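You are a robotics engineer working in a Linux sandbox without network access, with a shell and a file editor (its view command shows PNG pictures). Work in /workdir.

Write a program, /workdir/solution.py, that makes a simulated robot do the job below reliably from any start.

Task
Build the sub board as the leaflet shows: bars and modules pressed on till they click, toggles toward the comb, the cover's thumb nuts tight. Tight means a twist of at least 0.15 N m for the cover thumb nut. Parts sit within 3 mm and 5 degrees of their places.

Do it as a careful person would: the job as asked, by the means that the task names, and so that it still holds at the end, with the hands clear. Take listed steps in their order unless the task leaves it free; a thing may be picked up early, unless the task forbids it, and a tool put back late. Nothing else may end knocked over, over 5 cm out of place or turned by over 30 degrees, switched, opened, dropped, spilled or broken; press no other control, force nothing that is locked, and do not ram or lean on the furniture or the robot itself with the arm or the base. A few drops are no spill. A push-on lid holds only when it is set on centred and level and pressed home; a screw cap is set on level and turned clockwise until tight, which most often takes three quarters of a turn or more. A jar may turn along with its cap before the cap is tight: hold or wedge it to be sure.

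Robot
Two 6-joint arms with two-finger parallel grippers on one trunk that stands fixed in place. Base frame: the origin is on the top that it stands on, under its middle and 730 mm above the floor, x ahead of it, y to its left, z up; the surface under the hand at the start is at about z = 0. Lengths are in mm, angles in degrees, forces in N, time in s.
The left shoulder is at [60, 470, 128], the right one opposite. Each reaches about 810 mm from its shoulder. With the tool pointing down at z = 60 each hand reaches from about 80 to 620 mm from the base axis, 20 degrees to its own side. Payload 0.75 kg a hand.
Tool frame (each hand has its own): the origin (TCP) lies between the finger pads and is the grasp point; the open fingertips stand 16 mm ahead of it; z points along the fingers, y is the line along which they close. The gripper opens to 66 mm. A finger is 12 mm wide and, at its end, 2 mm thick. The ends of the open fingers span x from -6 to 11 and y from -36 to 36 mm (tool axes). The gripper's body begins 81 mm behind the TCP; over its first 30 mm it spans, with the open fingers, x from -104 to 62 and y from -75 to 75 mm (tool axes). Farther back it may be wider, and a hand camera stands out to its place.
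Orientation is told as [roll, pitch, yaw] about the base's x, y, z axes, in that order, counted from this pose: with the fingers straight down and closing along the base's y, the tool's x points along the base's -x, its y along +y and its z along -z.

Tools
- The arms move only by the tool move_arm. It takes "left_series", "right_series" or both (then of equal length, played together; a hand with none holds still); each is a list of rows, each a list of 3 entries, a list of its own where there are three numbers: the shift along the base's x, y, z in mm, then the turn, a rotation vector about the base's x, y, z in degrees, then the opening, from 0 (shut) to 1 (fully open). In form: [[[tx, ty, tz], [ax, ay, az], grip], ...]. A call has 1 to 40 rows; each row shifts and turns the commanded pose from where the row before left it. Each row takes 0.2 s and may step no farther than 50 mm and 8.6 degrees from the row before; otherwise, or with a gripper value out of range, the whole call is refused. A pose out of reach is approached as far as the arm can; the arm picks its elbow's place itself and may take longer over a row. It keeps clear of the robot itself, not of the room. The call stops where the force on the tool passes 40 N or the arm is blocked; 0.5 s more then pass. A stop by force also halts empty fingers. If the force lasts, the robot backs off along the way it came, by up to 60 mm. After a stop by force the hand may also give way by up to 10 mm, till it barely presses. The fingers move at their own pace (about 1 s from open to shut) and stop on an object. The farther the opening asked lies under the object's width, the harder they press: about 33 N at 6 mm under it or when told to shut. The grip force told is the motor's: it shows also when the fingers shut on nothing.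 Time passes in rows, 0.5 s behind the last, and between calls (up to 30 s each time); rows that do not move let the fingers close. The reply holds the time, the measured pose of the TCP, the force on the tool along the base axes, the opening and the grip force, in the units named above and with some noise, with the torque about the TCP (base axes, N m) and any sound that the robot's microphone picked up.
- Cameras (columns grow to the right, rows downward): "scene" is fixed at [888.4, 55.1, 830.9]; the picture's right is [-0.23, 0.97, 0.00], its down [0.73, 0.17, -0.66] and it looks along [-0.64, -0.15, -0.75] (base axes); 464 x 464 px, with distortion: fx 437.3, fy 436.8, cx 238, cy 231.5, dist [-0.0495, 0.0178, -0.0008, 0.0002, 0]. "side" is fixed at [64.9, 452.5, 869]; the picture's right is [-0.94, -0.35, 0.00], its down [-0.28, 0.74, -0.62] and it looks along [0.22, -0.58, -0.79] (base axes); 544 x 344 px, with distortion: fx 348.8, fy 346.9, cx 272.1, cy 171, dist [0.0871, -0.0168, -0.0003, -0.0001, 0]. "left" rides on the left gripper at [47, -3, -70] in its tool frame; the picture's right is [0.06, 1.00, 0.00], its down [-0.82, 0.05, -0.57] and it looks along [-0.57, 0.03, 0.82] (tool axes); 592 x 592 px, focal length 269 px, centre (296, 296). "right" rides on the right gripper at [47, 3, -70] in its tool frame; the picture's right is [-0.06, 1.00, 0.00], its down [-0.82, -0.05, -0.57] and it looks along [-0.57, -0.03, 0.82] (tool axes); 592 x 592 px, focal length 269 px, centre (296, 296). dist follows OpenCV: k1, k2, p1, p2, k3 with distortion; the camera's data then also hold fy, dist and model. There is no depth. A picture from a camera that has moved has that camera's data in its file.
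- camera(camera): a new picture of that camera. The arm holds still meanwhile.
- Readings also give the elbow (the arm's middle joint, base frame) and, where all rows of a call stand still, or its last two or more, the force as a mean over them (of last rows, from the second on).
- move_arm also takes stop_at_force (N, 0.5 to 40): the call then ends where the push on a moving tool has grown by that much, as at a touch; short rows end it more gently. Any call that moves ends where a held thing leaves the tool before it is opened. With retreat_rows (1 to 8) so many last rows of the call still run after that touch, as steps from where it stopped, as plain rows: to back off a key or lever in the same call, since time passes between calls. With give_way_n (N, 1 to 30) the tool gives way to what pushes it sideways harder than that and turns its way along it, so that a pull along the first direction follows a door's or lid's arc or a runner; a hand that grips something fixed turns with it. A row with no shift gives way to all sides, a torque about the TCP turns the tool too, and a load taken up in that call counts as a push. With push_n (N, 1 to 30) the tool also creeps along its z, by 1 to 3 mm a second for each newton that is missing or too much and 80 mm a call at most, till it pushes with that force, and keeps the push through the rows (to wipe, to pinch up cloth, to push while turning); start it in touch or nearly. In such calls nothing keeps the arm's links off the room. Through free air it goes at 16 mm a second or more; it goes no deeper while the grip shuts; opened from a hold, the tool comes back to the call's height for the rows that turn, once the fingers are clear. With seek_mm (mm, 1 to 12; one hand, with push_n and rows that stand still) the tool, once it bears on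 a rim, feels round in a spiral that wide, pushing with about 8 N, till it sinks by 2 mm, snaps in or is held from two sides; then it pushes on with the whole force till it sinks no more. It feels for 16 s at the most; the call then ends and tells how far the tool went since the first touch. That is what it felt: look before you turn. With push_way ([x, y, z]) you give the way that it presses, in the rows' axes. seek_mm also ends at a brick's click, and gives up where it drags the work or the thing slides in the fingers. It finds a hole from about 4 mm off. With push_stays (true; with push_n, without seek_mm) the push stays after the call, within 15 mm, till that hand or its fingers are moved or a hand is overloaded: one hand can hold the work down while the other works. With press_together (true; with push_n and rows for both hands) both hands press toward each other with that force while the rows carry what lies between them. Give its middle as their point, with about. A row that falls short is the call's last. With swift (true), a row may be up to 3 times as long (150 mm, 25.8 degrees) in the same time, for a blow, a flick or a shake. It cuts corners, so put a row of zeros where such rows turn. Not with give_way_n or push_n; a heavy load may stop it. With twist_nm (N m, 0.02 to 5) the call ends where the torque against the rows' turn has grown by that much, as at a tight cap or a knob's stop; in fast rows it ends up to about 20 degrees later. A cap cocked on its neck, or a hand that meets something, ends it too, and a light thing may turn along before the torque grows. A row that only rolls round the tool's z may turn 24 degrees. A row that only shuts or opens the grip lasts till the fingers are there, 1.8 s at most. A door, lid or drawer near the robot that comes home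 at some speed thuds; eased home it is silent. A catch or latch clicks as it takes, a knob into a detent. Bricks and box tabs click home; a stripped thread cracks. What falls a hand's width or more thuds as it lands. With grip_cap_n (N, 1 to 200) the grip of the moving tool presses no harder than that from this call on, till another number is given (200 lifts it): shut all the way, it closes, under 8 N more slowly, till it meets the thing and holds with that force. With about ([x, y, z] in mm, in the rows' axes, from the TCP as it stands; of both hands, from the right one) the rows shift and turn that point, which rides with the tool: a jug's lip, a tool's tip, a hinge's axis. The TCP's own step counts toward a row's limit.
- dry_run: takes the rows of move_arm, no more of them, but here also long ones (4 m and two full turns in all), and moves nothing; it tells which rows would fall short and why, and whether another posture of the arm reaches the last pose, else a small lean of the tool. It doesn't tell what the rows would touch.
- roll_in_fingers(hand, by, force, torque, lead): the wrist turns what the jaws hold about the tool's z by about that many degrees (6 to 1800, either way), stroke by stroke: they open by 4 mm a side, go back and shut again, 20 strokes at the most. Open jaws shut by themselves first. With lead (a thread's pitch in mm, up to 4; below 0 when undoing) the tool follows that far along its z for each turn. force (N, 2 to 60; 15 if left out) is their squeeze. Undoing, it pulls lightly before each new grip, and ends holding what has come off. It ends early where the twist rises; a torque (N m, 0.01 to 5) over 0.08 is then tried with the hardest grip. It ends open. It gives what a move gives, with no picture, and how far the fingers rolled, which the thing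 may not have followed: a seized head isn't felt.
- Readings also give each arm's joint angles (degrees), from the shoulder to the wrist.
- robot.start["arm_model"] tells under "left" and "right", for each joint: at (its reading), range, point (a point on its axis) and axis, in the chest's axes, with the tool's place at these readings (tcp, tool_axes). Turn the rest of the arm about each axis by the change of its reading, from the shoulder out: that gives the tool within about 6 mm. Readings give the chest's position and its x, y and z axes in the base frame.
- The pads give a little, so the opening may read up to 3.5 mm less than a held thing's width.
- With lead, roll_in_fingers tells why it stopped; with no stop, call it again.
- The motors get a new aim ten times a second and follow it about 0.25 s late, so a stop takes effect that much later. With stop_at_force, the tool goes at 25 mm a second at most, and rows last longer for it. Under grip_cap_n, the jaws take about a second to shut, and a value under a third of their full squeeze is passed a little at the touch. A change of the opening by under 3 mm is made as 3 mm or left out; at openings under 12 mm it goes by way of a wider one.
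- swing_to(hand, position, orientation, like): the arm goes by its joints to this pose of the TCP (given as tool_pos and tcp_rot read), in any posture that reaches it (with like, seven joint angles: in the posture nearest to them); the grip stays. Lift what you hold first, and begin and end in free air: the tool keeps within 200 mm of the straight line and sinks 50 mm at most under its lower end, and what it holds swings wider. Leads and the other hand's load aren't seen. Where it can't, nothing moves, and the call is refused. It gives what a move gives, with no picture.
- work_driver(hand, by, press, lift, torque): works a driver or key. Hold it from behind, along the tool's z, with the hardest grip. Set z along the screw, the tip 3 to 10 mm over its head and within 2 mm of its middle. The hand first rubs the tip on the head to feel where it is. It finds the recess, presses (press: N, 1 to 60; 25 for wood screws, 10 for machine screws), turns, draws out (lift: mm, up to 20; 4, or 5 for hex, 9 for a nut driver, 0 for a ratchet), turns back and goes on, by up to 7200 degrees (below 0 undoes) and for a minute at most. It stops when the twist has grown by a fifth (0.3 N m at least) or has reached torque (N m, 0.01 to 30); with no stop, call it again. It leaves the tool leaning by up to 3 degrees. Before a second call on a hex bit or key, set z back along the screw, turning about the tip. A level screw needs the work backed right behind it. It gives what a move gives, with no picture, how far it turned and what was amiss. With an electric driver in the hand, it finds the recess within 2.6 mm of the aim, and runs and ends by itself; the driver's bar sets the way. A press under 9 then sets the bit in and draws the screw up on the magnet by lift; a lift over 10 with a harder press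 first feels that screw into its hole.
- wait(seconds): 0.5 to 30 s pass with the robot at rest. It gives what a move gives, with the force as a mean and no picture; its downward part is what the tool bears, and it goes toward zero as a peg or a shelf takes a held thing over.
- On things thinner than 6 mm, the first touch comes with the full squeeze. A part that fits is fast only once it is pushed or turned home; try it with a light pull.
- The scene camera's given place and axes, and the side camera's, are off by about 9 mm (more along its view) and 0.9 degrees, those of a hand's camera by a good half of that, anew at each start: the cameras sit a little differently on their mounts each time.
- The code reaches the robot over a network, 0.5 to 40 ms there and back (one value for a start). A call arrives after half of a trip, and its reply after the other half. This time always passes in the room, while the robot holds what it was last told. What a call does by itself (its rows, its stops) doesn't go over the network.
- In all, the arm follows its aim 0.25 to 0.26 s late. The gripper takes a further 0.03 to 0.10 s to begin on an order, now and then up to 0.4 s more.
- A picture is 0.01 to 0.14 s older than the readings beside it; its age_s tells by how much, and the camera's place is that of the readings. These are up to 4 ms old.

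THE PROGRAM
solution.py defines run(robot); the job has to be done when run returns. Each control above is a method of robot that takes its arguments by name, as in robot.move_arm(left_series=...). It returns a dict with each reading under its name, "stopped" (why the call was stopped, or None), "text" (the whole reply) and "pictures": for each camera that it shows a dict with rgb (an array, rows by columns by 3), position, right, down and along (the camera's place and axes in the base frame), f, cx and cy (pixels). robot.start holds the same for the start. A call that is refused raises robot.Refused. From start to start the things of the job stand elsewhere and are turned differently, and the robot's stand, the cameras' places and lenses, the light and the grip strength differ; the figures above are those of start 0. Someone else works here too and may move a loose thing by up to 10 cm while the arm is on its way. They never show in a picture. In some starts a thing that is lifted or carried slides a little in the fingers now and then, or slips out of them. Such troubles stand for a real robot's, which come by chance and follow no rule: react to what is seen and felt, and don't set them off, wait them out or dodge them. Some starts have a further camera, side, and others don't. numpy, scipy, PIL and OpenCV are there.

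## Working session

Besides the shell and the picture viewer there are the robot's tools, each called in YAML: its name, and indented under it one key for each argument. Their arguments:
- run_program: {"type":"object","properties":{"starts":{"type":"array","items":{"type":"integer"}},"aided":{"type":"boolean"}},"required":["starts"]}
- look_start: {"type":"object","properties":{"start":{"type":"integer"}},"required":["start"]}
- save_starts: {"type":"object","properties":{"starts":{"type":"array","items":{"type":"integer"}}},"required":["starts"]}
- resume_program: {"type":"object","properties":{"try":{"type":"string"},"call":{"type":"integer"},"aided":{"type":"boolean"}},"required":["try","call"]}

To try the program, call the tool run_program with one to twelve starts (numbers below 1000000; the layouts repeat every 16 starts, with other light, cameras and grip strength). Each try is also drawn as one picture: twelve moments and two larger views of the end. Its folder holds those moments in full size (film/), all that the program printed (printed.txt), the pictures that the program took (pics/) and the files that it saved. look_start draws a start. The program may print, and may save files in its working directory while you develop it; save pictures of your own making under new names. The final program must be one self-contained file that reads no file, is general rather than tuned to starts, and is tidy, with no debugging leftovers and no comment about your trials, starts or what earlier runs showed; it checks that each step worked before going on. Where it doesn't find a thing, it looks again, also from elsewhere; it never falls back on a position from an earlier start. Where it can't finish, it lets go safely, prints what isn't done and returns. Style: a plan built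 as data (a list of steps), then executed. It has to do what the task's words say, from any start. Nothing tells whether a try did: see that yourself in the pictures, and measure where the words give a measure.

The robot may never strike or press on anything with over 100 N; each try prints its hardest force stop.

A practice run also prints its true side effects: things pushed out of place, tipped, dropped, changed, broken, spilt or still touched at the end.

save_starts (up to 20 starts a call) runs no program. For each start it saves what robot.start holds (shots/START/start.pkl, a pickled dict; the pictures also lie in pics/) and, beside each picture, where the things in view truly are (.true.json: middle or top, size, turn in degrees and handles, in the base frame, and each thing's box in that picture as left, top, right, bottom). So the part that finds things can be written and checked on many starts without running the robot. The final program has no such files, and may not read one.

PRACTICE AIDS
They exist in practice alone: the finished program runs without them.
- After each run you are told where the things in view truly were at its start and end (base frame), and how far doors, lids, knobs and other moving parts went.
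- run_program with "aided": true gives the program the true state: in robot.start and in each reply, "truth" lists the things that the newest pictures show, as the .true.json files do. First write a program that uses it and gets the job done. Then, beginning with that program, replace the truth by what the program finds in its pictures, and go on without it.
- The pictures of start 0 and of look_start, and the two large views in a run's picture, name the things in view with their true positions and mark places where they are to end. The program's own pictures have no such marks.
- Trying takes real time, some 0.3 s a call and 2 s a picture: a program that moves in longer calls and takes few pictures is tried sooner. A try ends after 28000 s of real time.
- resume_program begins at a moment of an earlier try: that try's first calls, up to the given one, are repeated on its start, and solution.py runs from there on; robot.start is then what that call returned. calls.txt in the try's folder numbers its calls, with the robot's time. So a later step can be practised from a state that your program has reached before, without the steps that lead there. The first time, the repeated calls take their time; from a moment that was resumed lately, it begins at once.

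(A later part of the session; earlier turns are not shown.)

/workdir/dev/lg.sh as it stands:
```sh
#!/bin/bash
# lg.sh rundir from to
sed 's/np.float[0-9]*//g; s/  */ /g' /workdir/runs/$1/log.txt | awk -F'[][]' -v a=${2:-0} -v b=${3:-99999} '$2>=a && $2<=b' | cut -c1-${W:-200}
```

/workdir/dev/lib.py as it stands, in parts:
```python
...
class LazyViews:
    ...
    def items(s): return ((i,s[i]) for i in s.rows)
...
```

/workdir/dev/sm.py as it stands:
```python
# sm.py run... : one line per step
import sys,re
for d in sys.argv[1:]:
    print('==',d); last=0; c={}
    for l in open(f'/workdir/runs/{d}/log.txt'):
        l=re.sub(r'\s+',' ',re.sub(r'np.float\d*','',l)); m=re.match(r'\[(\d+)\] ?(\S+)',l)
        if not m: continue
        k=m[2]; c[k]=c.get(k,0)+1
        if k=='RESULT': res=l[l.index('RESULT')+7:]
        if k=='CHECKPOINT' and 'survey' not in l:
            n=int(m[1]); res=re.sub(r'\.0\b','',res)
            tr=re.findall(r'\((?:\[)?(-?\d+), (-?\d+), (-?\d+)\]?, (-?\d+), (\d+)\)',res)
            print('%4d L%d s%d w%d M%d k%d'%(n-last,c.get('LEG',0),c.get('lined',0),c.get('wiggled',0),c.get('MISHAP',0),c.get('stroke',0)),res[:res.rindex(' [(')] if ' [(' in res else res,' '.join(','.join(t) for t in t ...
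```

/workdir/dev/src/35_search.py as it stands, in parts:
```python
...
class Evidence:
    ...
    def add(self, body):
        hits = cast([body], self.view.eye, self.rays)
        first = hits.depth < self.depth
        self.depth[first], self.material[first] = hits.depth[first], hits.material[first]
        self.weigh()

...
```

```bash
cd /workdir/dev; cat src/20_shapes.py
```

```text
# ----------------------------------------------------------------------------------------------
# The kit. Its frame has the table at z = 0, x away from the robot and y to the left.
# ----------------------------------------------------------------------------------------------
BOARD_X, BOARD_Y, BOARD_TOP = (186, 509.5), (-513, 330.3), 15
CASE_X, CASE_Y = 288, -93
FLOOR, WALL_TOP, RAIL_TOP, POST_TOP, STUD_TOP = 18.9, 46.7, 26.2, 86.2, 97.5
SLOT = 18
MODULE_FOOT = 21
STUDS = [(CASE_X - 66, CASE_Y + 100), (CASE_X + 66, CASE_Y - 100)]
MODULE_NESTS = [(408, 197, 2), (408, 112, 2), (263, 152, 1), (263, 87, 1), (263, 277, 1), (408, 272, 1),
                (263, 215, 1), (448, 37, 1)]


def outward(middle, side, start, width):
    return middle + side * start, middle + side * (start + width)


def case_solids():
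    x, y = CASE_X, CASE_Y
    near, far = outward(x, -1, 87.2, 2.8), outward(x, 1, 87.2, 2.8)
    solids = [box(around(x, 180), around(y, 234.7), (BOARD_TOP, FLOOR), 'case'),
              box(near, around(y, 234.7), (BOARD_TOP, WALL_TOP), 'case'),
              box(far, around(y, 234.7), (BOARD_TOP, 26.2), 'case'),
              box(around(x, 35), around(y, 181), (FLOOR, RAIL_TOP), 'steel')]
    for side, colour in ((1, 'green'), (-1, 'blue')):
        solids += [box(far, outward(y, side, 15, 25), (BOARD_TOP, WALL_TOP), 'case'),
                   box(far, outward(y, side, 70, 47.35), (BOARD_TOP, WALL_TOP), 'case'),
                   box(around(x, 180), outward(y, side, 114.55, 2.8), (BOARD_TOP, WALL_TOP), 'case'),
                   box(around(x, 39.4), outward(y, side, 90.5, 8), (FLOOR, 40.1), 'grey'),
                   box(around(x + 60, 9), around(y + side * 43, 50), paint(FLOOR), colour),
                   box(around(x, 60), outward(y, side, 117.8, 8.5), (BOARD_TOP, 26.4), 'strip')]
        solids += [box(outward(x, side, 90.3, 8.5), around(y + 93 * k, 30), (BOARD_TOP, 26.4), 'strip')
                   for k in (-1, 0, 1)]
        for end in (1, -1):
            solids.append(box(around(x + 60, 19), outward(y + side * 43, end, 35.65, 1.9), (FLOOR, 23.5), 'case'))
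            solids += [box(outward(x + 60, k, 7.6, 1.9), outward(y + side * 43, end, 20.1, 16), (FLOOR, 23.5),
                           'case') for k in (1, -1)]
    for stud in STUDS:
        solids += [rod(*stud, 12, (FLOOR, POST_TOP), 'white'), rod(*stud, 4.6, (POST_TOP, STUD_TOP), 'steel')]
    return solids


def board_solids():
    solids = [box(BOARD_X, BOARD_Y, (0, BOARD_TOP), 'board'),
              box((408, 444), around(-113, 7), (BOARD_TOP, 26.2), 'strip', sharp=False)]
    for side in (1, -1):
        solids += [box(around(x, 60), outward(y, side, 9 * poles + 0.2, 4.2), (BOARD_TOP, 22.4), 'strip')
                   for x, y, poles in MODULE_NESTS]
        solids += [box(outward(223, side, 6.4, 3.6), around(-363 + 70 * k, 28), (BOARD_TOP, 20.6), 'strip')
                   for k in (-1, 0, 1)]
        solids.append(box(around(436, 16), around(-113 + side * 36, 7), (BOARD_TOP, 26.2), 'strip'))
    return solids


RAIL_LINES = [[(CASE_X + x, CASE_Y + k * SLOT, RAIL_TOP) for x in (-16.5, 16.5)] for k in range(-4, 5)]
CASE = Body('case', Shape(case_solids(), 3, RAIL_LINES), pose())
BOARD = Body('board', Shape(board_solids(), 4), pose())
LEAFLET = Body('leaflet', Shape([box((0, 3), (-310, 120), (0, 330), 'paper')], 8),
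               pose((526.6, 0, 0), turn(27.5 * Y)))
TABLE = Shape([box((-200, 900), (-900, 900), (-20, 0), 'wood', sharp=False)], 50)
STAND = Shape([rod(0, 0, size, (0, top), 'grey', sharp=False) for size, top in ((104, 60), (50, 900))]
              + [rod(60, y, size, (0, top), 'dark', sharp=False)
                 for y in (470, -470) for size, top in ((220, 22), (140, 190))], 50)

# ----------------------------------------------------------------------------------------------
# The parts. Each has its origin under its middle and stands as it does in the finished board.
# rests: which of its directions may point down, and the cost of setting it down so (None: never).
# pinches: where and along what the fingers may close on it, and whether it can be seated so.
# twins: the turns that leave it alike. doubles: the moves after which its edges look much the same.
# ----------------------------------------------------------------------------------------------
Kind = namedtuple('Kind', 'shape rests pinches twins doubles', defaults=[()])
Pinch = namedtuple('Pinch', 'point axis width cost seats', defaults=[False])
ONE_WAY, TWO_WAYS, ANY_WAY = ([pose(axes=turn(a * Z)) for a in range(0, 360, step)] for step in (360, 180, 30))


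def module(poles, colour=None, holes=()):
    width, shoulder = SLOT * poles - 0.5, 49.3 if colour else 39.3
    solids = [box(82, width, (5.3, shoulder), 'case'), box(44.8, width, (shoulder, 71.3), 'case')]
    solids += [box(outward(0, side, 17.7, 23.3), width, (0, shoulder), 'case') for side in (1, -1)]
    if colour:
        solids += [box(40.6, width - 2.5, paint(71.3), colour),
                   box((-15.6, -8.1), width - 5.7, (71.3, 79), colour),
                   box((-8, 0.8), width - 6.2, paint(71.3 + PAINT), 'black')]
        solids += [rod(x, SLOT * (k - (poles - 1) / 2), 6.3, paint(shoulder), 'grey')
                   for x in (-27, 27) for k in range(poles)]
        solids += [box((-37, -32), around(y, 8.8), paint(shoulder), 'black') for y in holes]
    pinches = [Pinch((0, -1.0 * (poles == 1), 62), X, 45, 0, True), Pinch((0, 0, 58), Y, width, 3)]
    pinches += [Pinch((0, side * (width / 2 - 6), 64), X, 45, 8) for side in (1, -1)]
    pinches += [Pinch((x, 0, 26), Y, width, 4) for x in (-26, 26)]
    pinches += [Pinch((x, side * (width / 2 - 6), shoulder / 2), Z, shoulder, 6) for x in (-30, 30) for side in (1, -1)]
    rests = [(-Z, 0), (Y, 0), (-Y, 0), (X, None), (-X, None)]
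    return Kind(Shape(solids, 2.5), rests, pinches, *((ONE_WAY, TWO_WAYS[1:]) if colour else (TWO_WAYS,)))


def bar(colour):
    solids = [box(13.3, 69, (0, 19.6), colour), box(6.7, 63.4, (19.6, 25.4), 'brass')]
    solids += [rod(0, 9.04 * k, 5.1, paint(26.3), 'steel') for k in range(-3, 4)]
    pinches = [Pinch((0, 0, 13), X, 14, 0, True)] + [Pinch((0, y, 14), X, 14, 6) for y in (-22, 22)]
    pinches += [Pinch((x, y, 13), Z, 26, abs(y) / 6 + abs(x) - 2) for x in (-2, 2, -4.5, 4.5) for y in (0, -20, 20)]
    return Kind(Shape(solids, 2), [(-Z, 0), (X, 0), (Y, 3), (Z, None)], pinches, TWO_WAYS, [pose(9 * Y), pose(-9 * Y)])


def entry():
    solids = [box(outward(0, side, 2.2, 3.15), 35.3, (0.1, 22.4), 'grey') for side in (1, -1)]
    solids.append(box(4.4, 29, (3.2, 22.4), 'grey'))
    pinches = [Pinch((0, 0, 15), X, 11, 0, True), Pinch((0, 0, 11.5), X, 11, 1)]
    pinches += [Pinch((x, 0, 11.5), Y, 36, 1) for x in (-2.8, 2.8)]
    return Kind(Shape(solids, 1.5), [(-Z, 0), (X, 0), (Z, None), (Y, None)], pinches, TWO_WAYS)


def comb():
    solids = [box(5.9, 103.7, (9.5, 22.6), 'grey'), box((-21.8, -2.95), 19.8, (9.5, 22.6), 'grey')]
    solids += [box(3, around(SLOT * (k - 2.5), 6.7), (0, 9.5), 'copper') for k in range(6)]
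    rests = [(unit((-0.43, 0, -0.9)), 0), (X, 0), (Z, 0), (unit((-0.9, 0, -0.43)), None)]
    pinches = [Pinch((-12, 0, 18.5), Y, 20, 0, True), Pinch((-15, 0, 18.5), Y, 20, 1, True)]
    pinches += [Pinch((0, y, 17), X, 6, 4) for y in (-24, 24)] + [Pinch((-15, 0, 16), Z, 13, 4)]
    return Kind(Shape(solids, 2), rests, pinches, ONE_WAY)


def cover():
    top, solids = (39.5, 42.4), []
    for side in (1, -1):
        solids += [box(outward(0, side, 87, 3), 235, (0, top[1]), 'white'),
                   box(180, outward(0, side, 114.5, 3), (0, top[1]), 'white'),
                   box(outward(0, side, 23.2, 66.8), 235, top, 'white'),
                   box(180, outward(0, side, 91.3, 26.2), top, 'white'),
                   box(around(side * 46, 10), 99, (top[1], 54.6), 'steel'),
                   rod(side * 66, -side * 100, 6.8, paint(top[1]), 'dark')]
    return Kind(Shape(solids, 4), [(-Z, 0)], [Pinch((x, 0, 49.5), X, 10, 0, True) for x in (-46, 46)], TWO_WAYS)


def nut():
    solids = [rod(0, 0, 24.9, (4, 16), 'gloss'), rod(0, 0, 15.9, (PAINT, 4), 'gloss'), rod(0, 0, 5.5, paint(0), 'dark')]
    pinches = [Pinch((0, 0, 10.5), X, 25, 0, True), Pinch((0, 0, 8.5), X, 25, 0.5)]
    return Kind(Shape(solids, 1.5), [(-Z, 0), (Y, 2), (Z, None)], pinches, ANY_WAY)


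class Part(Body):
    """A part of the job. frame is None while its place is unknown; seat is the leg that has put it in."""

    def __init__(self, name, kind, nest=None):
        super().__init__(name, kind.shape)
        self.kind, self.seat, self.last_seen = kind, None, None
        self.nest = None if nest is None else pose(nest)

    def lose(self, near):
        self.frame, self.last_seen = None, near


# ----------------------------------------------------------------------------------------------
# The gripper, in its tool frame. A finger's y counts from its inner face.
# ----------------------------------------------------------------------------------------------
FULL_OPENING = 66.0
TIP, PAD_X, PAD_DEPTH = 16.0, 2.5, 5.0
FINGER_CORNERS = np.array([(-1.58, -0.16, 15.36), (8.19, 0.29, 16.64), (-26.99, 6.97, -53.9), (16.41, 20.33, -25.94),
                           (1.46, 2.0, -2.68), (-17.8, 7.39, -55.95), (18.53, 6.26, -39.66)])
FINGER_LINES = [(0, 2, 0.03, 0.95, 24, 1.0), (0, 1, 0.2, 0.8, 4, 1.0), (1, 3, 0.04, 0.85, 20, 1.0),
                (4, 5, 0.05, 0.9, 12, 0.4), (1, 6, 0.1, 0.9, 8, 0.15)]
FINGER_HULL = np.vstack([FINGER_CORNERS[:4], FINGER_CORNERS[:2] + 2.5 * Y,
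                         [(19, 28, -41), (-29, 8, -62), (-22, 12, -75), (-22, 30, -75), (-7, 32, -60),
                          (27, 6, -58), (23, 32, -60)]])
HAND_BOXES = [box(48, 150, (-105, -78), 'black'), box((-104, -30), 50, (-135, -81), 'black'),
              box((24, 62), 36, (-100, -66), 'black'), box(60, 76, (-190, -105), 'black')]


def both_fingers(points, opening):
    return np.vstack([points * (1, side, 1) + (0, side * opening / 2, 0) for side in (1, -1)])


def finger_skin():
    """Points on the edges of a finger: close ones near its tip, and wider ones further up."""
    corners = FINGER_HULL
    pairs = [(0, 1), (0, 2), (1, 11), (4, 9), (5, 3), (3, 6), (4, 3), (6, 12), (9, 12), (2, 11)]
    points = np.vstack([np.linspace(corners[a], corners[b], int(np.linalg.norm(corners[a] - corners[b]) / 2.5) + 1)
                        for a, b in pairs])
    return points[points[:, 2] > -8], points[points[:, 2] <= -8][::3]


FINGER_END, FINGER_SHANK = finger_skin()
HAND_SKIN = np.vstack([lattice(solid, 18) for solid in HAND_BOXES])
# The robot keeps these balls off each arm's foot: x, y, the share of the opening that adds to y, z, and radius.
HAND_BALLS = np.array([(0, side * y, side * share, z, radius) for side in (1, -1)
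                       for y, share, z, radius in ((0.5, 0.5, 0, 84.5), (9, 0.41, -52.5, 105))]
                      + [(-8, 0, 0, -170, 175), (-60, 0, 0, -107, 95.5)])
ARM_FOOT = box((-53.5, 38.5), 52, (0, 44.5), 'dark')
```

```bash
cd /workdir/dev; python3 sm.py 021_start2 021_start7 021_start10 021_start13 021_start15 | cut -c1-170
```

```text
== 021_start2
  50 L1 s1 w0 M0 k0 cable entry 1 0.61 0.62 [ 0.26 0.19 0.14 -0.17 0. -0.35] 377,-88,35,90,0
  26 L1 s1 w0 M0 k0 cable entry 2 0.54 0.57 [-0.29 0.16 1.1 0.21 -2.02 -0.21] 377,-88,35,90,0 376,-142,38,-90,1
  50 L2 s1 w0 M0 k0 cable entry 0 0.53 0.55 [-0.33 -0.11 0.63 0.24 0.41 -0.32] 377,-88,35,90,0 376,-198,35,90,0 376,-142,38,-90,1
  29 L1 s1 w0 M0 k0 earth bar 0.57 0.58 [-0.84 -0.3 0.66 -1.18 3.38 0.1 ] 348,-100,32,-90,0
  29 L1 s1 w0 M0 k0 neutral bar 0.59 0.60 [-0.71 -0.13 0.42 -0.22 3.25 0.04] 348,-186,32,-90,0
  68 L3 s1 w0 M0 k0 main switch 0.69 0.69 [-0.15 0.27 -0.21 -0.13 -0.26 -0.14] 288,-70,61,-90,0
  54 L2 s1 w0 M0 k0 earth leakage breaker 0.71 0.71 [ 0.02 0.16 0.02 -0.04 -0.12 -0.04] 288,-106,61,-90,0
  53 L2 s1 w0 M0 k0 twenty five amp breaker 0.75 0.76 [-0.04 0.03 0.09 0.22 0.13 0.01] 288,-134,61,-90,0
  31 L1 s1 w0 M0 k0 first twenty amp breaker 0.75 0.75 [ 0.15 0.07 -0.1 0.07 0.08 0.02] 288,-152,61,-90,0
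  56 L2 s1 w0 M0 k0 second twenty amp breaker 0.75 0.75 [ 0.25 0.11 -0.07 0.01 0. 0.06] 289,-169,61,-90,0 289,-151,61,-90,0
  50 L2 s1 w0 M1 k0 ten amp breaker 0.76 0.76 [0.34 0.16 0.23 0.11 0.06 0.06] 289,-187,61,-90,0
  65 L3 s1 w0 M1 k0 six amp breaker 0.78 0.78 [ 0.01 -0.14 -0.02 -0.34 -0.15 -0.07] 288,-205,61,-90,0
  51 L2 s1 w0 M0 k0 blank module 0.69 0.73 [ 0.23 -0.11 -0.69 0.41 0.47 0.09] 288,-224,57,90,0
  29 L1 s1 w0 M0 k0 comb busbar 0.39 0.43 [-0.28 0.09 1.1 -0.04 -1.07 0.05] 244,-161,73,-90,1
  27 L1 s1 w0 M0 k0 sub board cover 0.62 0.63 [ 0.04 0.52 0.52 0.01 -1.02 -0.26] 288,-142,76,-90,1
 197 L1 s1 w0 M0 k8 cover thumb nut 0 0.53 0.67 [ 0.2 0.04 -2.35 0.23 -0.38 0. ] []  
 188 L1 s1 w0 M0 k8 cover thumb nut 1 0.63 0.69 [ 0.64 -0.07 -1.59 -0.39 0.81 0. ] 353,-242,100,-155,1
  13 L0 s0 w0 M0 k1 cover thumb nut 1 0.63 0.69 [ 0.64 -0.07 -1.59 -0.39 0.81 0. ] 353,-242,100,-155,1
== 021_start7
  68 L1 s2 w2 M0 k0 cable entry 1 0.71 0.71 [-0.61 0.41 -0.21 -0.06 -0.53 0.12] 376,-37,35,90,0
  31 L1 s1 w0 M0 k0 cable entry 2 0.57 0.68 [-0.23 0.8 0.2 -0.64 -2.95 0.02] 377,-92,38,90,3 376,-37,35,90,0
  71 L3 s1 w0 M1 k0 cable entry 0 0.63 0.68 [ 0.35 0.63 -0.36 -0.47 0.67 0.16] 377,-92,38,90,3 376,-37,35,90,0 377,-147,35,90,0
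  84 L5 s1 w0 M1 k0 earth bar 0.67 0.68 [-0.45 0.1 0.36 -0.34 1.77 -0.01] 348,-50,32,-90,0
  66 L3 s1 w0 M0 k0 neutral bar 0.65 0.66 [-0.54 -0.16 0.4 -0.98 2.3 -0.12] 348,-136,32,-90,0
  67 L3 s1 w1 M1 k0 main switch 0.58 0.60 [-0. 1.56 0.42 -2.49 0.63 -0.33] 288,-19,62,-90,3
  55 L2 s1 w0 M0 k0 earth leakage breaker 0.66 0.66 [-0. 0.28 -0.24 0.07 0.08 0.07] 288,-56,61,-90,0
  49 L2 s1 w0 M0 k0 twenty five amp breaker 0.80 0.80 [ 0.02 -0.29 -0.05 0.87 0.11 0.1 ] 288,-84,61,-90,1
  55 L2 s1 w0 M0 k0 second twenty amp breaker 0.78 0.78 [ 0.12 0.1 -0.1 0.24 0.05 0.17] 288,-102,61,-90,0
  70 L3 s1 w0 M1 k0 first twenty amp breaker 0.78 0.78 [ 0.14 -0.34 0.04 0.86 0.1 0.06] 288,-101,61,-90,0 288,-120,61,-90,1
  47 L2 s1 w0 M0 k0 ten amp breaker 0.78 0.78 [ 0.39 0.1 0.19 0.22 -0.04 0.11] 289,-137,61,-90,0
  53 L2 s1 w0 M0 k0 six amp breaker 0.78 0.78 [ 0.02 0.1 -0.01 0.38 0.02 0.18] 288,-156,61,-90,0
  53 L2 s1 w0 M0 k0 blank module 0.69 0.74 [ 0.34 -0.3 -0.68 1.02 0.34 0.11] 288,-174,57,-90,1
  31 L1 s1 w0 M0 k0 comb busbar 0.39 0.42 [-0.15 0.68 0.35 0.18 -0.93 -0.33] 244,-110,73,-90,0
  77 L2 s3 w0 M2 k0 sub board cover 0.61 0.63 [ 0.55 -1.03 -0.49 -0.04 -0.9 -0.27] 288,-93,76,-90,1
 221 L1 s1 w0 M0 k9 cover thumb nut 0 0.48 0.57 [ 0.57 -0.52 -1.2 -0.83 -5.04 -0.05] []  
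 202 L1 s1 w0 M0 k8 cover thumb nut 1 0.71 0.78 [ 0.8 -0.17 -1.25 1.22 -0.48 0. ] 352,-193,100,99,1
  13 L0 s0 w0 M0 k1 cover thumb nut 1 0.71 0.78 [ 0.8 -0.17 -1.25 1.22 -0.48 0. ] 352,-193,100,99,1
== 021_start10
  82 L2 s1 w2 M0 k0 cable entry 1 0.68 0.69 [-0.42 0.28 0.38 -0.01 -0.13 -0.06] 376,13,35,90,0
  32 L1 s1 w0 M0 k0 cable entry 2 0.60 0.68 [-0.27 0.71 0.61 -0.45 -2.3 0.02] 376,13,35,90,0 376,-42,38,-90,2
  29 L1 s1 w0 M0 k0 cable entry 0 0.57 0.61 [-0.59 0.5 0.6 -0.04 0.6 -0.05] 376,13,35,90,0 376,-97,35,-90,0 376,-42,38,-90,2
  34 L1 s1 w0 M0 k0 earth bar 0.68 0.69 [-0.84 0.29 0.36 0.01 2.89 -0.18] 348,0,32,-90,0
 137 L7 s1 w0 M1 k0 neutral bar 0.64 0.67 [-0.64 -0.13 0.43 -0.77 2.8 -0.1 ] 348,-86,32,-90,0
  34 L1 s1 w0 M0 k0 main switch 0.60 0.61 [ 0.01 0.08 -0.14 -0.24 0.33 0.06] 288,29,61,-90,0
  52 L2 s1 w1 M0 k0 earth leakage breaker 0.66 0.66 [ 0. 0.5 0.35 -0.71 0.01 -0.01] 287,-6,61,-90,0
  57 L2 s1 w0 M0 k0 twenty five amp breaker 0.73 0.73 [ 0.11 0.24 -0.08 0.16 0.02 -0. ] 288,-34,61,-90,0
  51 L2 s1 w1 M0 k0 first twenty amp breaker 0.77 0.78 [-0.06 0.31 -0. 0. 0.08 0.08] 287,-51,61,-90,0
  57 L2 s1 w0 M0 k0 second twenty amp breaker 0.76 0.77 [ 0.12 -0.94 0.17 1.86 0.06 -0.05] 288,-71,61,-90,2 287,-51,61,-90,0
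  59 L2 s1 w0 M0 k0 ten amp breaker 0.74 0.74 [-0.15 0.28 0.11 0.04 -0.09 0.08] 287,-87,61,-90,0
  49 L2 s1 w0 M0 k0 six amp breaker 0.77 0.77 [ 0.02 0.34 0.08 -0.03 0.11 0.02] 288,-105,61,-90,0
  56 L2 s1 w0 M0 k0 blank module 0.70 0.75 [ 0. -0.7 -0.39 1.66 -0.14 0.06] 287,-124,57,-90,2
  32 L1 s1 w0 M0 k0 comb busbar 0.32 0.39 [-1.06 -0.12 2.28 -3.97 2.32 -1.21] 243,-60,73,-90,0
  27 L1 s1 w0 M0 k0 sub board cover 0.63 0.71 [ 1.48 0.05 0.12 -0.05 -0.84 -0.13] 289,-43,76,-90,1
 211 L1 s1 w0 M0 k8 cover thumb nut 1 0.48 0.68 [ 0.21 0.12 -2.98 -0.21 -1.19 0. ] 222,58,98,31,1
 245 L4 s1 w0 M2 k8 cover thumb nut 0 0.74 0.79 [ 0.67 0.24 -1.08 0.62 -0.99 -0. ] 221,57,98,31,1
  16 L0 s0 w0 M0 k1 cover thumb nut 0 0.74 0.79 [ 0.67 0.24 -1.08 0.62 -0.99 -0. ] 221,57,98,31,1
== 021_start13
  72 L2 s1 w0 M0 k0 cable entry 0 0.69 0.71 [ 0.15 -0.33 0.26 0.47 -0.18 0. ] 377,11,35,90,0
  29 L1 s1 w0 M0 k0 cable entry 2 0.53 0.60 [-0.2 0.47 0.19 -0.17 -2.53 -0.15] 377,11,35,90,0 376,-43,38,90,2
  43 L4 s1 w0 M0 k0 cable entry 1 0.64 0.68 [ 0.32 0.39 -0.15 -0.37 1.6 0. ] 377,12,35,90,0 377,-43,38,90,2 377,-97,35,-90,0
  66 L3 s1 w0 M0 k0 earth bar 0.65 0.68 [-0.59 0.08 0.64 0.29 2.36 0.43] 348,0,32,90,0
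  71 L3 s1 w0 M0 k0 neutral bar 0.62 0.62 [-0.42 0.05 0.15 0.42 1.59 -0.33] 348,-86,32,90,0
  39 L1 s1 w0 M0 k0 main switch 0.60 0.60 [-0.19 -0.15 -0.17 -0.21 -0.04 0.09] 288,29,61,-90,0
  37 L1 s1 w1 M0 k0 earth leakage breaker 0.67 0.69 [-0.1 -1.12 0.32 -0.8 -0.15 -0.07] 288,-8,61,-90,1
  55 L2 s1 w0 M0 k0 twenty five amp breaker 0.70 0.70 [-0.01 -0.4 -0.03 0.9 -0.24 -0.06] 288,-34,61,-90,1
  48 L2 s1 w0 M0 k0 first twenty amp breaker 0.72 0.72 [ 0.23 -0.48 -0.16 0.78 -0.21 -0.09] 288,-52,61,-90,1
  57 L2 s1 w0 M0 k0 second twenty amp breaker 0.71 0.71 [-0.31 -0.23 -0.29 0.36 -0.09 -0.02] 288,-70,61,-90,0 288,-52,61,-90,0
  70 L3 s1 w0 M1 k0 ten amp breaker 0.78 0.78 [ 0.02 -0.37 -0.25 -0.25 0.11 0.02] 288,-87,61,-90,0
  51 L2 s1 w0 M0 k0 six amp breaker 0.75 0.75 [ 0.27 0.02 -0.22 0.39 0.08 0.14] 288,-105,61,-90,0
  51 L2 s1 w0 M0 k0 blank module 0.60 0.70 [ 0.05 -0.9 -0.79 1.91 0.21 0.15] 288,-124,57,-90,1
  35 L1 s1 w0 M0 k0 comb busbar 0.26 0.30 [-0.31 0.13 1.12 2.46 0.67 0.37] 244,-61,73,-90,2
  27 L1 s1 w0 M0 k0 sub board cover 0.63 0.65 [ 0.78 -0.53 -0.09 0.01 -1.03 -0.39] 289,-43,76,-90,1
 212 L1 s1 w0 M0 k8 cover thumb nut 0 0.58 0.68 [-0.06 -0.24 -2.17 -0.83 0.81 0. ] 221,56,98,103,1
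 217 L2 s1 w0 M0 k8 cover thumb nut 1 0.55 0.63 [ 0.21 0.21 -1.42 3.69 2.29 0.03] 221,57,98,104,1
  14 L0 s0 w0 M0 k1 cover thumb nut 1 0.55 0.63 [ 0.21 0.21 -1.42 3.69 2.29 0.03] 221,57,98,104,1
== 021_start15
  56 L1 s1 w0 M0 k0 cable entry 0 0.62 0.62 [ 0.19 -0.02 0.02 0.57 0.08 -0.14] 377,-38,35,90,0
  26 L1 s1 w0 M0 k0 cable entry 2 0.54 0.58 [-0.29 0.35 0.9 -0.2 -1.68 0.07] 377,-38,35,90,0 377,-92,38,-90,3
  28 L1 s1 w0 M0 k0 cable entry 1 0.54 0.56 [ 0.22 0.46 -0.28 -0.91 2.44 0.25] 377,-38,35,90,0 377,-92,38,-90,2 377,-147,35,-90,0
  39 L1 s1 w2 M0 k0 earth bar 0.60 0.61 [-0.32 0.17 0.15 0.16 1.02 -0.52] 348,-50,32,-90,0
  66 L3 s1 w0 M0 k0 neutral bar 0.57 0.58 [-0.21 -0.38 0.4 -1.48 0.67 0.07] 348,-136,32,-90,0
  69 L3 s1 w0 M0 k0 main switch 0.70 0.70 [-0.07 0.23 -0.1 -0.19 -0.16 -0.03] 288,-20,61,-90,0
  71 L3 s1 w0 M3 k0 earth leakage breaker 0.73 0.73 [-0.01 -0.2 -0.1 0.13 -0.09 0.09] 288,-57,61,-90,0
  53 L2 s1 w0 M0 k0 twenty five amp breaker 0.73 0.73 [0.08 0.04 0.1 0.1 0.02 0.02] 288,-84,61,-90,0
  49 L2 s1 w0 M0 k0 second twenty amp breaker 0.72 0.72 [-0.29 -0.07 0.09 0.31 0.02 -0.03] 288,-102,61,-90,0
  54 L2 s1 w0 M0 k0 first twenty amp breaker 0.74 0.74 [ 0.18 0.17 0.22 -0.15 0.11 -0.01] 288,-102,61,-90,0 289,-120,61,-90,0
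  50 L2 s1 w0 M0 k0 ten amp breaker 0.73 0.73 [ 0.25 0.02 -0.08 0.18 0.24 -0.03] 289,-138,61,-90,0
  51 L2 s1 w0 M0 k0 six amp breaker 0.73 0.73 [-0.14 0.1 -0.05 0.18 0.23 0.03] 288,-156,61,-90,0
  50 L2 s1 w0 M0 k0 blank module 0.66 0.68 [ 0.05 -0.08 -0.62 0.34 -0.11 0.07] 288,-174,57,-90,0
  33 L1 s1 w0 M0 k0 comb busbar 0.33 0.38 [-1.03 0.37 1.64 -0.44 1.11 -0.02] 244,-111,73,-90,1
  29 L1 s1 w0 M0 k0 sub board cover 0.62 0.62 [-0.08 0.56 0.12 0.01 -1.08 0.23] 288,-92,76,-90,1
 198 L1 s1 w0 M0 k8 cover thumb nut 1 0.51 0.75 [-0.07 -0.07 -2.92 0.48 -0.65 0. ] []  
 253 L5 s1 w0 M3 k8 cover thumb nut 0 0.60 0.67 [ 0.49 0.1 -1.26 -1.77 3.71 0.03] 353,-193,100,91,1
  34 L0 s0 w0 M0 k2 cover thumb nut 0 0.60 0.67 [ 0.49 0.1 -1.26 -1.77 3.71 0.03] 353,-193,100,91,1
```

```bash
cd /workdir/dev; python3 - <<'E'
import re,glob,collections
import numpy as np
D=collections.defaultdict(list)
for f in sorted(glob.glob('/workdir/runs/021_*/log.txt')):
    seen=set()
    for l in open(f):
        m=re.match(r'\[(\d+)\] in hand (.*?) (-?\d\.\d\d) (-?\d\.\d\d)',l)
        if m and m[1] not in seen:
            seen.add(m[1]); D[re.sub(r'\d|first |second ','',m[2])].append((float(m[3]),f.split('/')[-2][9:],int(m[1])))
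for k,v in D.items():
    v.sort(); print(k,len(v),np.round(np.percentile([x[0] for x in v],[10,50,90]),2),v[:6])
E
```

```text
cable entry  114 [0.5  0.61 0.72] [(0.28, '11', 237), (0.36, '11', 235), (0.42, '2', 89), (0.44, '15', 66), (0.47, '12', 79), (0.48, '10', 127)]
earth bar 45 [0.43 0.58 0.65] [(0.34, '11', 327), (0.36, '11', 329), (0.4, '11', 309), (0.42, '7', 214), (0.43, '13', 173), (0.44, '7', 216)]
neutral bar 66 [0.43 0.57 0.64] [(0.34, '11', 451), (0.35, '11', 453), (0.35, '12', 231), (0.37, '13', 241), (0.38, '7', 285), (0.42, '13', 239)]
main switch 50 [0.57 0.66 0.72] [(0.22, '2', 212), (0.37, '2', 195), (0.52, '15', 245), (0.52, '7', 380), (0.53, '11', 523), (0.58, '1', 243)]
earth leakage breaker 46 [0.62 0.67 0.7 ] [(0.09, '15', 312), (0.16, '10', 378), (0.28, '2', 263), (0.56, '7', 404), (0.61, '2', 265), (0.62, '10', 393)]
twenty five amp breaker 48 [0.63 0.68 0.72] [(0.31, '2', 317), (0.59, '11', 628), (0.6, '1', 393), (0.6, '13', 369), (0.62, '2', 319), (0.63, '7', 484)]
twenty amp breaker 94 [0.59 0.67 0.71] [(0.2, '12', 428), (0.22, '10', 540), (0.25, '2', 371), (0.3, '12', 475), (0.31, '15', 422), (0.32, '2', 401)]
ten amp breaker 47 [0.6  0.67 0.7 ] [(0.21, '7', 629), (0.34, '2', 457), (0.57, '15', 526), (0.58, '13', 530), (0.59, '13', 563), (0.6, '12', 527)]
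six amp breaker 49 [0.6  0.64 0.7 ] [(0.39, '2', 507), (0.42, '2', 525), (0.58, '11', 836), (0.59, '13', 600), (0.6, '12', 611), (0.6, '13', 621)]
blank module 50 [0.47 0.66 0.77] [(0.18, '15', 625), (0.21, '12', 649), (0.22, '7', 750), (0.23, '13', 671), (0.45, '10', 722), (0.47, '10', 686)]
comb busbar 34 [0.32 0.48 0.63] [(0.24, '11', 951), (0.25, '15', 688), (0.27, '12', 706), (0.32, '2', 634), (0.33, '11', 943), (0.35, '10', 754)]
sub board cover 42 [0.17 0.48 0.55] [(0.1, '12', 762), (0.14, '7', 836), (0.16, '12', 751), (0.16, '7', 825), (0.17, '1', 714), (0.17, '1', 724)]
cover thumb nut  78 [0.44 0.74 0.82] [(0.18, '10', 1027), (0.18, '10', 1050), (0.19, '11', 1251), (0.38, '10', 1048), (0.4, '10', 1029), (0.41, '10', 1009)]
```

```bash
cd /workdir/dev; ./lg.sh 021_start7 | grep -n "CHECKPOINT comb\|CHECKPOINT sub"; W=200 ./lg.sh 021_start7 816 900 | grep -v "  bear\| bear"
```

```text
380:[800] CHECKPOINT comb busbar
438:[877] CHECKPOINT sub board cover
[821] lined up 6 [-11.85 4.49 -9.26 -0.45 0.94 0.62]
[822] SAID ['stopped in row 7 (right hand): the force on the tool passed its limit at 41 N (the readings are from after the stop); the commanded pose is now the measured one']
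[825] relocate 0.30 543.39 False
[825] NOT LOCATED
[825] in hand sub board cover 0.16 0.30 [ 0. -0.27 0.11 -0.08 -0.02 0.07] [ 0.62 -0.11 3.66 0.03 0.74 -0.71] 
[825] in hand sub board cover 0.16 0.28 [ 0. -0.27 0.11 -0.08 -0.02 0.07] [ 0.76 -0.21 3.93 0.59 0.95 -0.64] 
[832] lined up 6 [ -8.93 1.71 -11.15 -0.86 1.05 0.89]
[833] SAID ['stopped in row 4 (right hand): the force on the tool passed its limit at 40 N (the readings are from after the stop); the commanded pose is now the measured one']
[836] relocate 0.32 552.14 False
[836] NOT LOCATED
[836] in hand sub board cover 0.14 0.32 [ 0.04 -0.18 0.32 -0.07 0.03 0.1 ] [ 0.32 0.16 3.28 -0.41 0.46 -0.64] 
[836] in hand sub board cover 0.14 0.27 [ 0.04 -0.18 0.32 -0.07 0.03 0.1 ] [ 0.14 0.46 2.21 -2.65 0. -0.94] 
[837] SAID ['stopped in row 5 (right hand): the force on the tool passed its limit at 40 N (the readings are from after the stop); the commanded pose is now the measured one']
[839] MISHAP sub board cover it does not go in
[839] DETOUR [ 407.99 -373.04 14.94]
[840] SAID ['stopped in row 5 (right hand): the held thing left the tool; the commanded pose is now the measured one']
[841] MISHAP sub board cover it slipped from the fingers
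[844] relocate 0.19 974.75 False
[844] NOT LOCATED
[846] relocate 0.23 890.47 False
[846] NOT LOCATED
[846] seek sub board cover 301.14 -77.64 []
[848] relocate 0.33 1585.41 False
[848] NOT LOCATED
[850] relocate 0.34 1801.44 False
[850] NOT LOCATED
[850] seek sub board cover 301.14 -77.64 [('sub board cover', array([287.01, -69.18, 84.47]))]
[850] LEG sub board cover right (-46, 0, 49.5) True [284.95 -70.6 57.28] [288. -93. 48.] 5.26
[854] examine sub board cover [((0.28), (0.7))] 0.71 302.55 [ 1.37 -0.27 -0.23 0.65 -0.74 -0.09]
[857] descent [ 0.57 1.27 0.38 0.07 0.3 -0.06] [0.1 1.9 2.5]
[858] grip 11.60 10 [ 0.57 1.36 0.58 0.07 0.3 -0.05] [-0. -0.1 -0.2 -0. -0. -0. ]
[860] in hand sub board cover 0.51 0.51 [-0.16 0.21 0.01 -0.03 0.08 0.12] [-0.2 0.25 -0.03 -0.01 0.11 0.08] 
[862] in hand sub board cover 0.50 0.53 [-0.09 0.18 0.11 -0.12 0.05 0.18] [-0.18 0.28 0.06 -0.4 0.24 -0.06] 
[862] in hand sub board cover 0.50 0.51 [-0.09 0.18 0.11 -0.12 0.05 0.18] [-0.11 0.25 0.15 -0.3 0.13 0.12] 
[864] in hand sub board cover 0.53 0.56 [-0.07 0.22 0.04 -0.15 0.11 0.14] [-0.06 0.3 0.02 -0.31 0.19 0.04] 
[866] lined up 2 [-0.12 0.04 0.6 0.08 0.24 -0.3 ]
[867] sunk [ 0.65 0.4 -3.9 0.12 -0.25 0.39] [0. 0.8 1.4] False
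[868] sunk [-0.41 0.14 -0.32 0.13 0.26 0.24] [-1.7 -1. 2.7] False
[870] in hand sub board cover 0.49 0.58 [-0.46 -0.05 -0.06 0.14 -0.41 0.19] [-0.27 -0.73 -1.07 1.31 -0.49 0.5 ] 
[870] in hand sub board cover 0.49 0.61 [-0.46 -0.05 -0.06 0.14 -0.41 0.19] [-0.27 -0.77 -1.09 1.38 -0.5 0.52] TAKEN
[870] by vision [ 1.4 -0.43 -0.53 0.47 -1.71 -0.22] [(288, -93, 76, -90, 1)]
[877] RESULT sub board cover 0.61 0.63 [ 0.55 -1.03 -0.49 -0.04 -0.9 -0.27] [(288, -93, 76, -90, 1)]
[877] CHECKPOINT sub board cover
[877] LEG cover thumb nut 0 right (0, 0, 10.5) True [ 276.97 -433.73 14.78] [222. 7. 92.] 0.00
[881] examine cover thumb nut 0 [((0.63), (0.65)), ((0.66), (0.38))] 0.71 48.60 [-0.1 -0.37 0.23 -0.05 -0.07 0. ]
[884] descent [ 0.99 0.11 -0.4 0.11 0.25 0.24] [1.6 0. 2.7]
[885] grip 23.20 25 [ 1.53 0.36 0.68 0. -0.07 0.03] [-0.45 -0.28 -1.08 0.1 0.32 0.2 ]
[887] in hand cover thumb nut 0 0.83 0.83 [ 0. 0.04 0.02 0.01 -0. 0. ] [-0.01 0.06 0.05 0.01 0. 0. ] 
[889] in hand cover thumb nut 0 0.79 0.79 [-0. -0.13 -0.06 -0.01 -0. -0. ] [ 0.02 -0.15 -0.1 -0.01 -0. -0. ] 
[891] in hand cover thumb nut 0 0.75 0.75 [ 0.02 -0.08 -0.18 -0. -0. -0. ] [ 0.14 -0.08 -0.38 -0.01 -0.01 -0. ] 
[898] lined up 6 [ 0.14 0.89 1.41 0.07 -0.18 0.13]
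[899] sunk [ 0.18 0.12 -1.72 0.17 0.23 -0.32] [ 0.7 2.6 10.8] False
[900] in hand cover thumb nut 0 0.81 0.82 [ 0.05 -0.1 -0.25 -0.01 0. -0. ] [ 0.19 -0.09 -0.49 -0.01 0. -0. ] 
[900] by vision [ 0.13 -0.06 2. -0.22 -0.07 0.31] []
```

```bash
cd /workdir/dev; W=200 ./lg.sh 021_start12 738 790 | grep -v "  bear\| bear"; for r in 2 7 10 11 12 13 15; do echo == $r; W=150 ./lg.sh 021_start$r | grep "MISHAP\|SAID\|DETOUR" | cut -c1-130 | head -12; done
```

```text
[741] NOT LOCATED
[741] examine sub board cover [((0.93), (0.68))] 0.68 324.76 [ 1.01 -0.12 1.12 -0.43 -0.55 -0.14]
[744] descent [-0.09 -0.7 -0.22 0.06 0.06 -0.2 ] [1.2 0. 3.9]
[745] grip 11.50 10 [ 0.04 -0.42 0.08 -0.03 -0.05 -0.09] [-0.09 -0.31 -0.3 0.08 0.11 -0.11]
[747] in hand sub board cover 0.26 0.27 [-0.27 0.04 -0.15 0.18 -0.08 -0.04] [-0.16 -0.18 -0.29 0.53 0.13 0.03] 
[747] in hand sub board cover 0.26 0.27 [-0.27 0.04 -0.15 0.18 -0.08 -0.04] [-0.16 -0.19 -0.32 0.56 0.15 0.05] 
[749] relocate 0.23 560.82 False
[749] NOT LOCATED
[749] in hand sub board cover 0.24 0.27 [-0.21 0.21 -0.39 0.08 -0.13 0.09] [ 1.81 -0.04 -2.16 0.61 0.34 0.68] 
[749] in hand sub board cover 0.24 0.31 [-0.21 0.21 -0.39 0.08 -0.13 0.09] [-13.96 -0.35 9.79 -0.91 -2.44 0.6 ] 
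[751] relocate 0.25 592.79 False
[751] NOT LOCATED
[751] in hand sub board cover 0.16 0.19 [-0.18 -0.21 -0.28 -0.08 -0.07 -0.08] [-7.69 -0.1 6.79 -0.16 -8.39 -0.34] 
[751] in hand sub board cover 0.16 0.20 [-0.18 -0.21 -0.28 -0.08 -0.07 -0.08] [-2.78 1.12 8.54 -3.46 -3.94 -1.55] 
[758] lined up 6 [ -7.65 1.28 -11.45 -0.82 0.95 0.48]
[759] SAID ['stopped in row 4 (right hand): the force on the tool passed its limit at 41 N (the readings are from after the stop); the commanded pose is now the measured one']
[762] relocate 0.29 563.27 False
[762] NOT LOCATED
[762] in hand sub board cover 0.10 0.21 [-0.24 0.13 0.34 -0.1 -0.01 -0.01] [-3.53 -0.71 4.01 0.2 -2.59 0.15] 
[762] in hand sub board cover 0.10 0.23 [-0.24 0.13 0.34 -0.1 -0.01 -0.01] [ 0.32 1.25 -1.39 -3.13 -0.43 -0.95] 
[764] SAID ['stopped in row 5 (right hand): the force on the tool passed its limit at 40 N (the readings are from after the stop); the commanded pose is now the measured one']
[766] MISHAP sub board cover it does not go in
[766] DETOUR [ 477.77 -440.49 10.26]
[767] SAID ['stopped in row 24 (right hand): the held thing left the tool; the commanded pose is now the measured one']
[768] MISHAP sub board cover it slipped from the fingers
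[771] NOT LOCATED
[773] NOT LOCATED
[773] seek sub board cover 490.53 -461.96 [('sub board cover', array([ 463.86, -491.54, 38.35]))]
[773] LEG sub board cover right (-46, 0, 49.5) True [ 462.7 -489.99 11.12] [288. -93. 48.] 4.07
[777] NOT LOCATED
[777] examine sub board cover [((0.9), (0.64))] 0.71 302.38 [-0.2 0.13 -0.19 0. 0.06 -0.02]
[780] descent [ 0.29 0.59 -0.47 0.26 -0.2 -0. ] [1.4 0.9 3.7]
[781] grip 11.50 10 [ 0.39 -0.23 2.18 0.07 0.11 -0.07] [-0.18 0.78 -2.65 0.19 -0.3 0.07]
[783] in hand sub board cover 0.50 0.50 [-0.29 0.19 0.04 0.07 -0.09 -0.02] [-0.39 0.22 0.03 0.09 -0.11 -0.1 ] 
[783] in hand sub board cover 0.50 0.51 [-0.29 0.19 0.04 0.07 -0.09 -0.02] [-0.39 0.22 0.03 0.09 -0.12 -0.1 ] 
[785] in hand sub board cover 0.48 0.51 [-0.47 0.08 0.23 -0.04 -0.17 -0.05] [-1.26 0.03 0.32 0.12 -0.07 -0.07] 
[785] in hand sub board cover 0.48 0.51 [-0.47 0.08 0.23 -0.04 -0.17 -0.05] [-1.27 0.02 0.33 0.12 -0.08 -0.06] 
[787] in hand sub board cover 0.53 0.56 [-0.45 0.14 0.27 -0.01 -0.24 0.06] [-1.21 0.09 0.38 0.07 -0.13 0.06] 
[790] lined up 3 [-0.21 0.55 -0.82 0.04 0.1 0.19]
== 2
[458] SAID ['stopped in row 20 (left hand): the held thing left the tool; the commanded pose is now the measured one']
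[459] MISHAP ten amp breaker it slipped from the fingers
[508] SAID ['stopped in row 16 (left hand): the held thing left the tool; the commanded pose is now the measured one']
[509] MISHAP six amp breaker it slipped from the fingers
== 7
[119] SAID ["right hand out of reach, approached as far as the arm can: row 2 (row 2: the arm would meet the robot's body; short b
[120] MISHAP cable entry the fingers did not get hold of it
[142] SAID ["right hand out of reach, approached as far as the arm can: row 6 (row 6: the arm would meet the robot's body; short b
[181] MISHAP earth bar the fingers did not get hold of it
[330] SAID ['stopped in row 6 (left hand): the held thing left the tool; the commanded pose is now the measured one']
[331] MISHAP main switch it slipped from the fingers
[556] SAID ['stopped in row 6 (left hand): the held thing left the tool; the commanded pose is now the measured one']
[557] MISHAP twenty amp breaker it slipped from the fingers
[822] SAID ['stopped in row 7 (right hand): the force on the tool passed its limit at 41 N (the readings are from after the stop);
[833] SAID ['stopped in row 4 (right hand): the force on the tool passed its limit at 40 N (the readings are from after the stop);
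[837] SAID ['stopped in row 5 (right hand): the force on the tool passed its limit at 40 N (the readings are from after the stop);
[839] MISHAP sub board cover it does not go in
== 10
[240] SAID ['stopped in row 6 (right hand): the held thing left the tool; the commanded pose is now the measured one']
[241] MISHAP neutral bar it slipped from the fingers
[1029] MISHAP cover thumb nut it has turned in the fingers
[1029] DETOUR [ 430. -350. 14.96]
[1050] MISHAP cover thumb nut it has turned in the fingers
[1050] DETOUR [ 430. -350. 14.96]
== 11
[140] MISHAP cable entry there is no way to take hold of it
[148] MISHAP cable entry there is no way to take hold of it
[205] SAID ["right hand out of reach, approached as far as the arm can: row 3 (row 3: the arm would meet the robot's body; short b
[206] MISHAP cable entry the fingers did not get hold of it
[216] SAID ["right hand out of reach, approached as far as the arm can: row 2 (row 2: the arm would meet the robot's body; short b
[217] MISHAP cable entry the fingers did not get hold of it
[1193] MISHAP cover thumb nut it does not sit in its place
[1205] SAID ['stopped in row 6 (left hand): the held thing left the tool; the commanded pose is now the measured one']
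[1206] MISHAP cover thumb nut it slipped from the fingers
[1307] MISHAP cover thumb nut it does not go in
[1307] DETOUR [210. 140. 14.96]
[1308] SAID ['stopped in row 13 (left hand): the force on the tool passed its limit at 56 N (the readings are from after the stop)
== 12
[142] MISHAP earth bar the fingers did not get hold of it
[759] SAID ['stopped in row 4 (right hand): the force on the tool passed its limit at 41 N (the readings are from after the stop);
[764] SAID ['stopped in row 5 (right hand): the force on the tool passed its limit at 40 N (the readings are from after the stop);
[766] MISHAP sub board cover it does not go in
[766] DETOUR [ 477.77 -440.49 10.26]
[767] SAID ['stopped in row 24 (right hand): the held thing left the tool; the commanded pose is now the measured one']
[768] MISHAP sub board cover it slipped from the fingers
[803] SAID ["right hand out of reach, approached as far as the arm can: row 14 (row 14: the arm would meet the robot's body; short
[804] SAID ["right hand out of reach, approached as far as the arm can: row 9 (row 9: the arm would meet the robot's body; short b
[805] SAID ["right hand out of reach, approached as far as the arm can: row 11 (row 11: the arm would meet the robot's body; short
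[1026] MISHAP cover thumb nut it does not sit in its place
[1038] SAID ['stopped in row 4 (left hand): the held thing left the tool; the commanded pose is now the measured one']
== 13
[545] SAID ['stopped in row 6 (right hand): the held thing left the tool; the commanded pose is now the measured one']
[546] MISHAP ten amp breaker it slipped from the fingers
== 15
[294] SAID ['stopped in row 6 (left hand): the held thing left the tool; the commanded pose is now the measured one']
[295] MISHAP earth leakage breaker it slipped from the fingers
[313] SAID ['stopped in row 1 (left hand): the held thing left the tool; the commanded pose is now the measured one']
[313] MISHAP earth leakage breaker the hand cannot get down there
[313] DETOUR [120. -80. 0.]
[314] MISHAP earth leakage breaker it slipped from the fingers
[934] SAID ["right hand out of reach, approached as far as the arm can: row 24 (row 24: the arm would meet the robot's body; short
[939] SAID ["right hand out of reach, approached as far as the arm can: row 3 (row 3: the arm would meet the robot's body; short b
[940] MISHAP cover thumb nut the fingers did not get hold of it
[942] SAID ["stopped in row 7 (right hand): the arm was blocked (arm near the robot's body); the commanded pose is now the measure
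[950] SAID ["right hand out of reach, approached as far as the arm can: row 2 (row 2: the arm would meet the robot's body; short b
[951] MISHAP cover thumb nut the fingers did not get hold of it
```

```bash
cd /workdir/dev; W=190 ./lg.sh 021_start10 1015 1085 | grep -v " bear\| roll" | head -60
```

```text
[1016] LEG cover thumb nut 0 right (0, 0, 10.5) True [ 352.75 -343.45 14.96] [ 354. -193. 92.] 0.00
[1021] examine cover thumb nut 0 [((0.64), (0.39)), ((0.59), (0.3))] 0.36 51.70 [-1.13 -0.18 0.67 -0.01 0.06 -0.01]
[1021] local search ((0.68062645), (0.48328925070738504), array([ 352.3 , -341.93, 19.38]))
[1024] descent [ 0.78 1.13 0.82 -0.2 -0.48 -0.05] [ 0.8 -0.1 4.3]
[1025] grip 24.50 25 [ 0.93 0.4 1.65 -0.16 -0.14 0.06] [-0.24 0.74 -0.83 -0.05 -0.34 -0.1 ]
[1027] in hand cover thumb nut 0 0.18 0.33 [ 0.18 0.07 0.08 0. -0.01 -0. ] [-4.41 -0.99 6.53 -0.02 0.02 0. ] 
[1027] in hand cover thumb nut 0 0.18 0.43 [ 0.18 0.07 0.08 0. -0.01 -0. ] [ -4.97 -0.61 2.4 -1.37 -20.24 -0.41] TAKEN
[1029] in hand cover thumb nut 0 0.40 0.43 [-0.08 0.13 0.22 0.02 0.01 0.01] [-0.46 0.1 0.84 0.01 0. 0. ] 
[1029] in hand cover thumb nut 0 0.40 0.44 [-0.08 0.13 0.22 0.02 0.01 0.01] [1.2 0.07 0.44 0.78 4.67 0.26] 
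[1029] MISHAP cover thumb nut it has turned in the fingers
[1029] DETOUR [ 430. -350. 14.96]
[1031] NOT LOCATED
[1031] in hand cover thumb nut 0 0.44 0.44 [-0.2 -0.03 0.04 0.01 0.01 0. ] [-0.34 -0.09 0.24 0.01 0. 0. ] 
[1031] in hand cover thumb nut 0 0.44 0.46 [-0.2 -0.03 0.04 0.01 0.01 0. ] [ 0.7 -0.02 -0.23 0.26 2.37 0.08] 
[1033] set down [ 0.71 0.8 2.76 0.29 0.1 -0.18] [ 0.2 -0.1 2.7]
[1036] LEG cover thumb nut 0 right (0, 0, 10.5) True [ 429.31 -350.83 14.96] [ 354. -193. 92.] 0.00
[1041] examine cover thumb nut 0 [((0.5), (0.35)), ((0.57), (0.28))] 0.36 53.19 [-5.09 0.61 -0.12 -0.04 0.06 0.04]
[1044] descent [-0.33 2.07 0.73 -0.07 -0.19 -0.11] [1.2 1.1 2.4]
[1046] grip 25.10 25 [0.32 0.38 1.21 0.25 0. 0.41] [-0.1 -0.2 -0.3 -0. -0. -0.1]
[1048] NOT LOCATED
[1048] in hand cover thumb nut 0 0.38 0.38 [-1.3 -0.08 -0.29 -0.01 0. -0. ] [-1.81 -0.12 0.82 -0.01 0. -0. ] 
[1048] in hand cover thumb nut 0 0.38 0.42 [-1.3 -0.08 -0.29 -0.01 0. -0. ] [-1.39 -0.16 0.99 0.87 3.29 -0.05] 
[1050] in hand cover thumb nut 0 0.18 0.39 [ 0.51 -0.04 0.35 0. 0.02 -0. ] [-1.36 -0.09 -3.12 0. 0.01 0. ] 
[1050] in hand cover thumb nut 0 0.18 0.62 [ 0.51 -0.04 0.35 0. 0.02 -0. ] [ 4. -0.06 0.73 -0.26 42.98 0.78] TAKEN
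[1050] MISHAP cover thumb nut it has turned in the fingers
[1050] DETOUR [ 430. -350. 14.96]
[1052] in hand cover thumb nut 0 0.43 0.56 [ 0.17 -0.05 -0.02 -0.03 0.01 0.03] [ 3.45 0.13 -8.22 -0.04 -0.17 0.04] 
[1052] in hand cover thumb nut 0 0.43 0.61 [ 0.17 -0.05 -0.02 -0.03 0.01 0.03] [-2.95 -0.05 9.13 -0.53 3.98 0.57] 
[1054] set down [ 0.74 -1.12 0.12 -0.19 0.12 0.15] [-5.6 -2.8 11.1]
[1057] LEG cover thumb nut 0 right (0, 0, 10.5) True [ 429.27 -348.86 14.96] [ 354. -193. 92.] 0.00
[1062] examine cover thumb nut 0 [((0.66), (0.68)), ((0.67), (0.39))] 0.63 54.76 [-5.55 -1.87 0.03 -0. 0. 0. ]
[1065] descent [-0.03 -0.72 -1.75 -0.16 0.27 -0.04] [1.9 0.5 4.4]
[1066] grip 23.90 25 [ 0.2 -0.6 -0.68 -0.12 0.19 -0.04] [-0.2 -0.1 -1.07 -0.05 0.09 0. ]
[1068] NOT LOCATED
[1068] in hand cover thumb nut 0 0.80 0.81 [ 0.06 0.04 0.24 -0.01 0.03 0. ] [-0.02 0.05 0.4 -0.01 0.03 0. ] 
[1070] in hand cover thumb nut 0 0.75 0.77 [-0. 0.04 0.42 0. 0.03 -0. ] [-0.18 0.03 0.82 0.01 0.02 -0. ] 
[1072] in hand cover thumb nut 0 0.77 0.79 [ 0.06 0.05 0.38 0.01 0.04 -0. ] [-0.1 0.05 0.71 0.01 0.03 -0. ] 
[1074] lined up 2 [ 0.17 -0.02 0.17 -0.05 -0.15 -0.11]
[1075] sunk [-0.26 -0.68 -2.25 -0.01 -0.01 -0.02] [1.6 0.2 9. ] False
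[1076] in hand cover thumb nut 0 0.77 0.77 [ 0.3 0.08 0.21 0. -0.01 -0. ] [ 0.29 0.09 0.27 0. -0.02 -0. ] 
[1076] by vision [-0.08 0.79 1.79 -0.03 0.45 0.1 ] [(222, 58, 98, 31, 1)]
```

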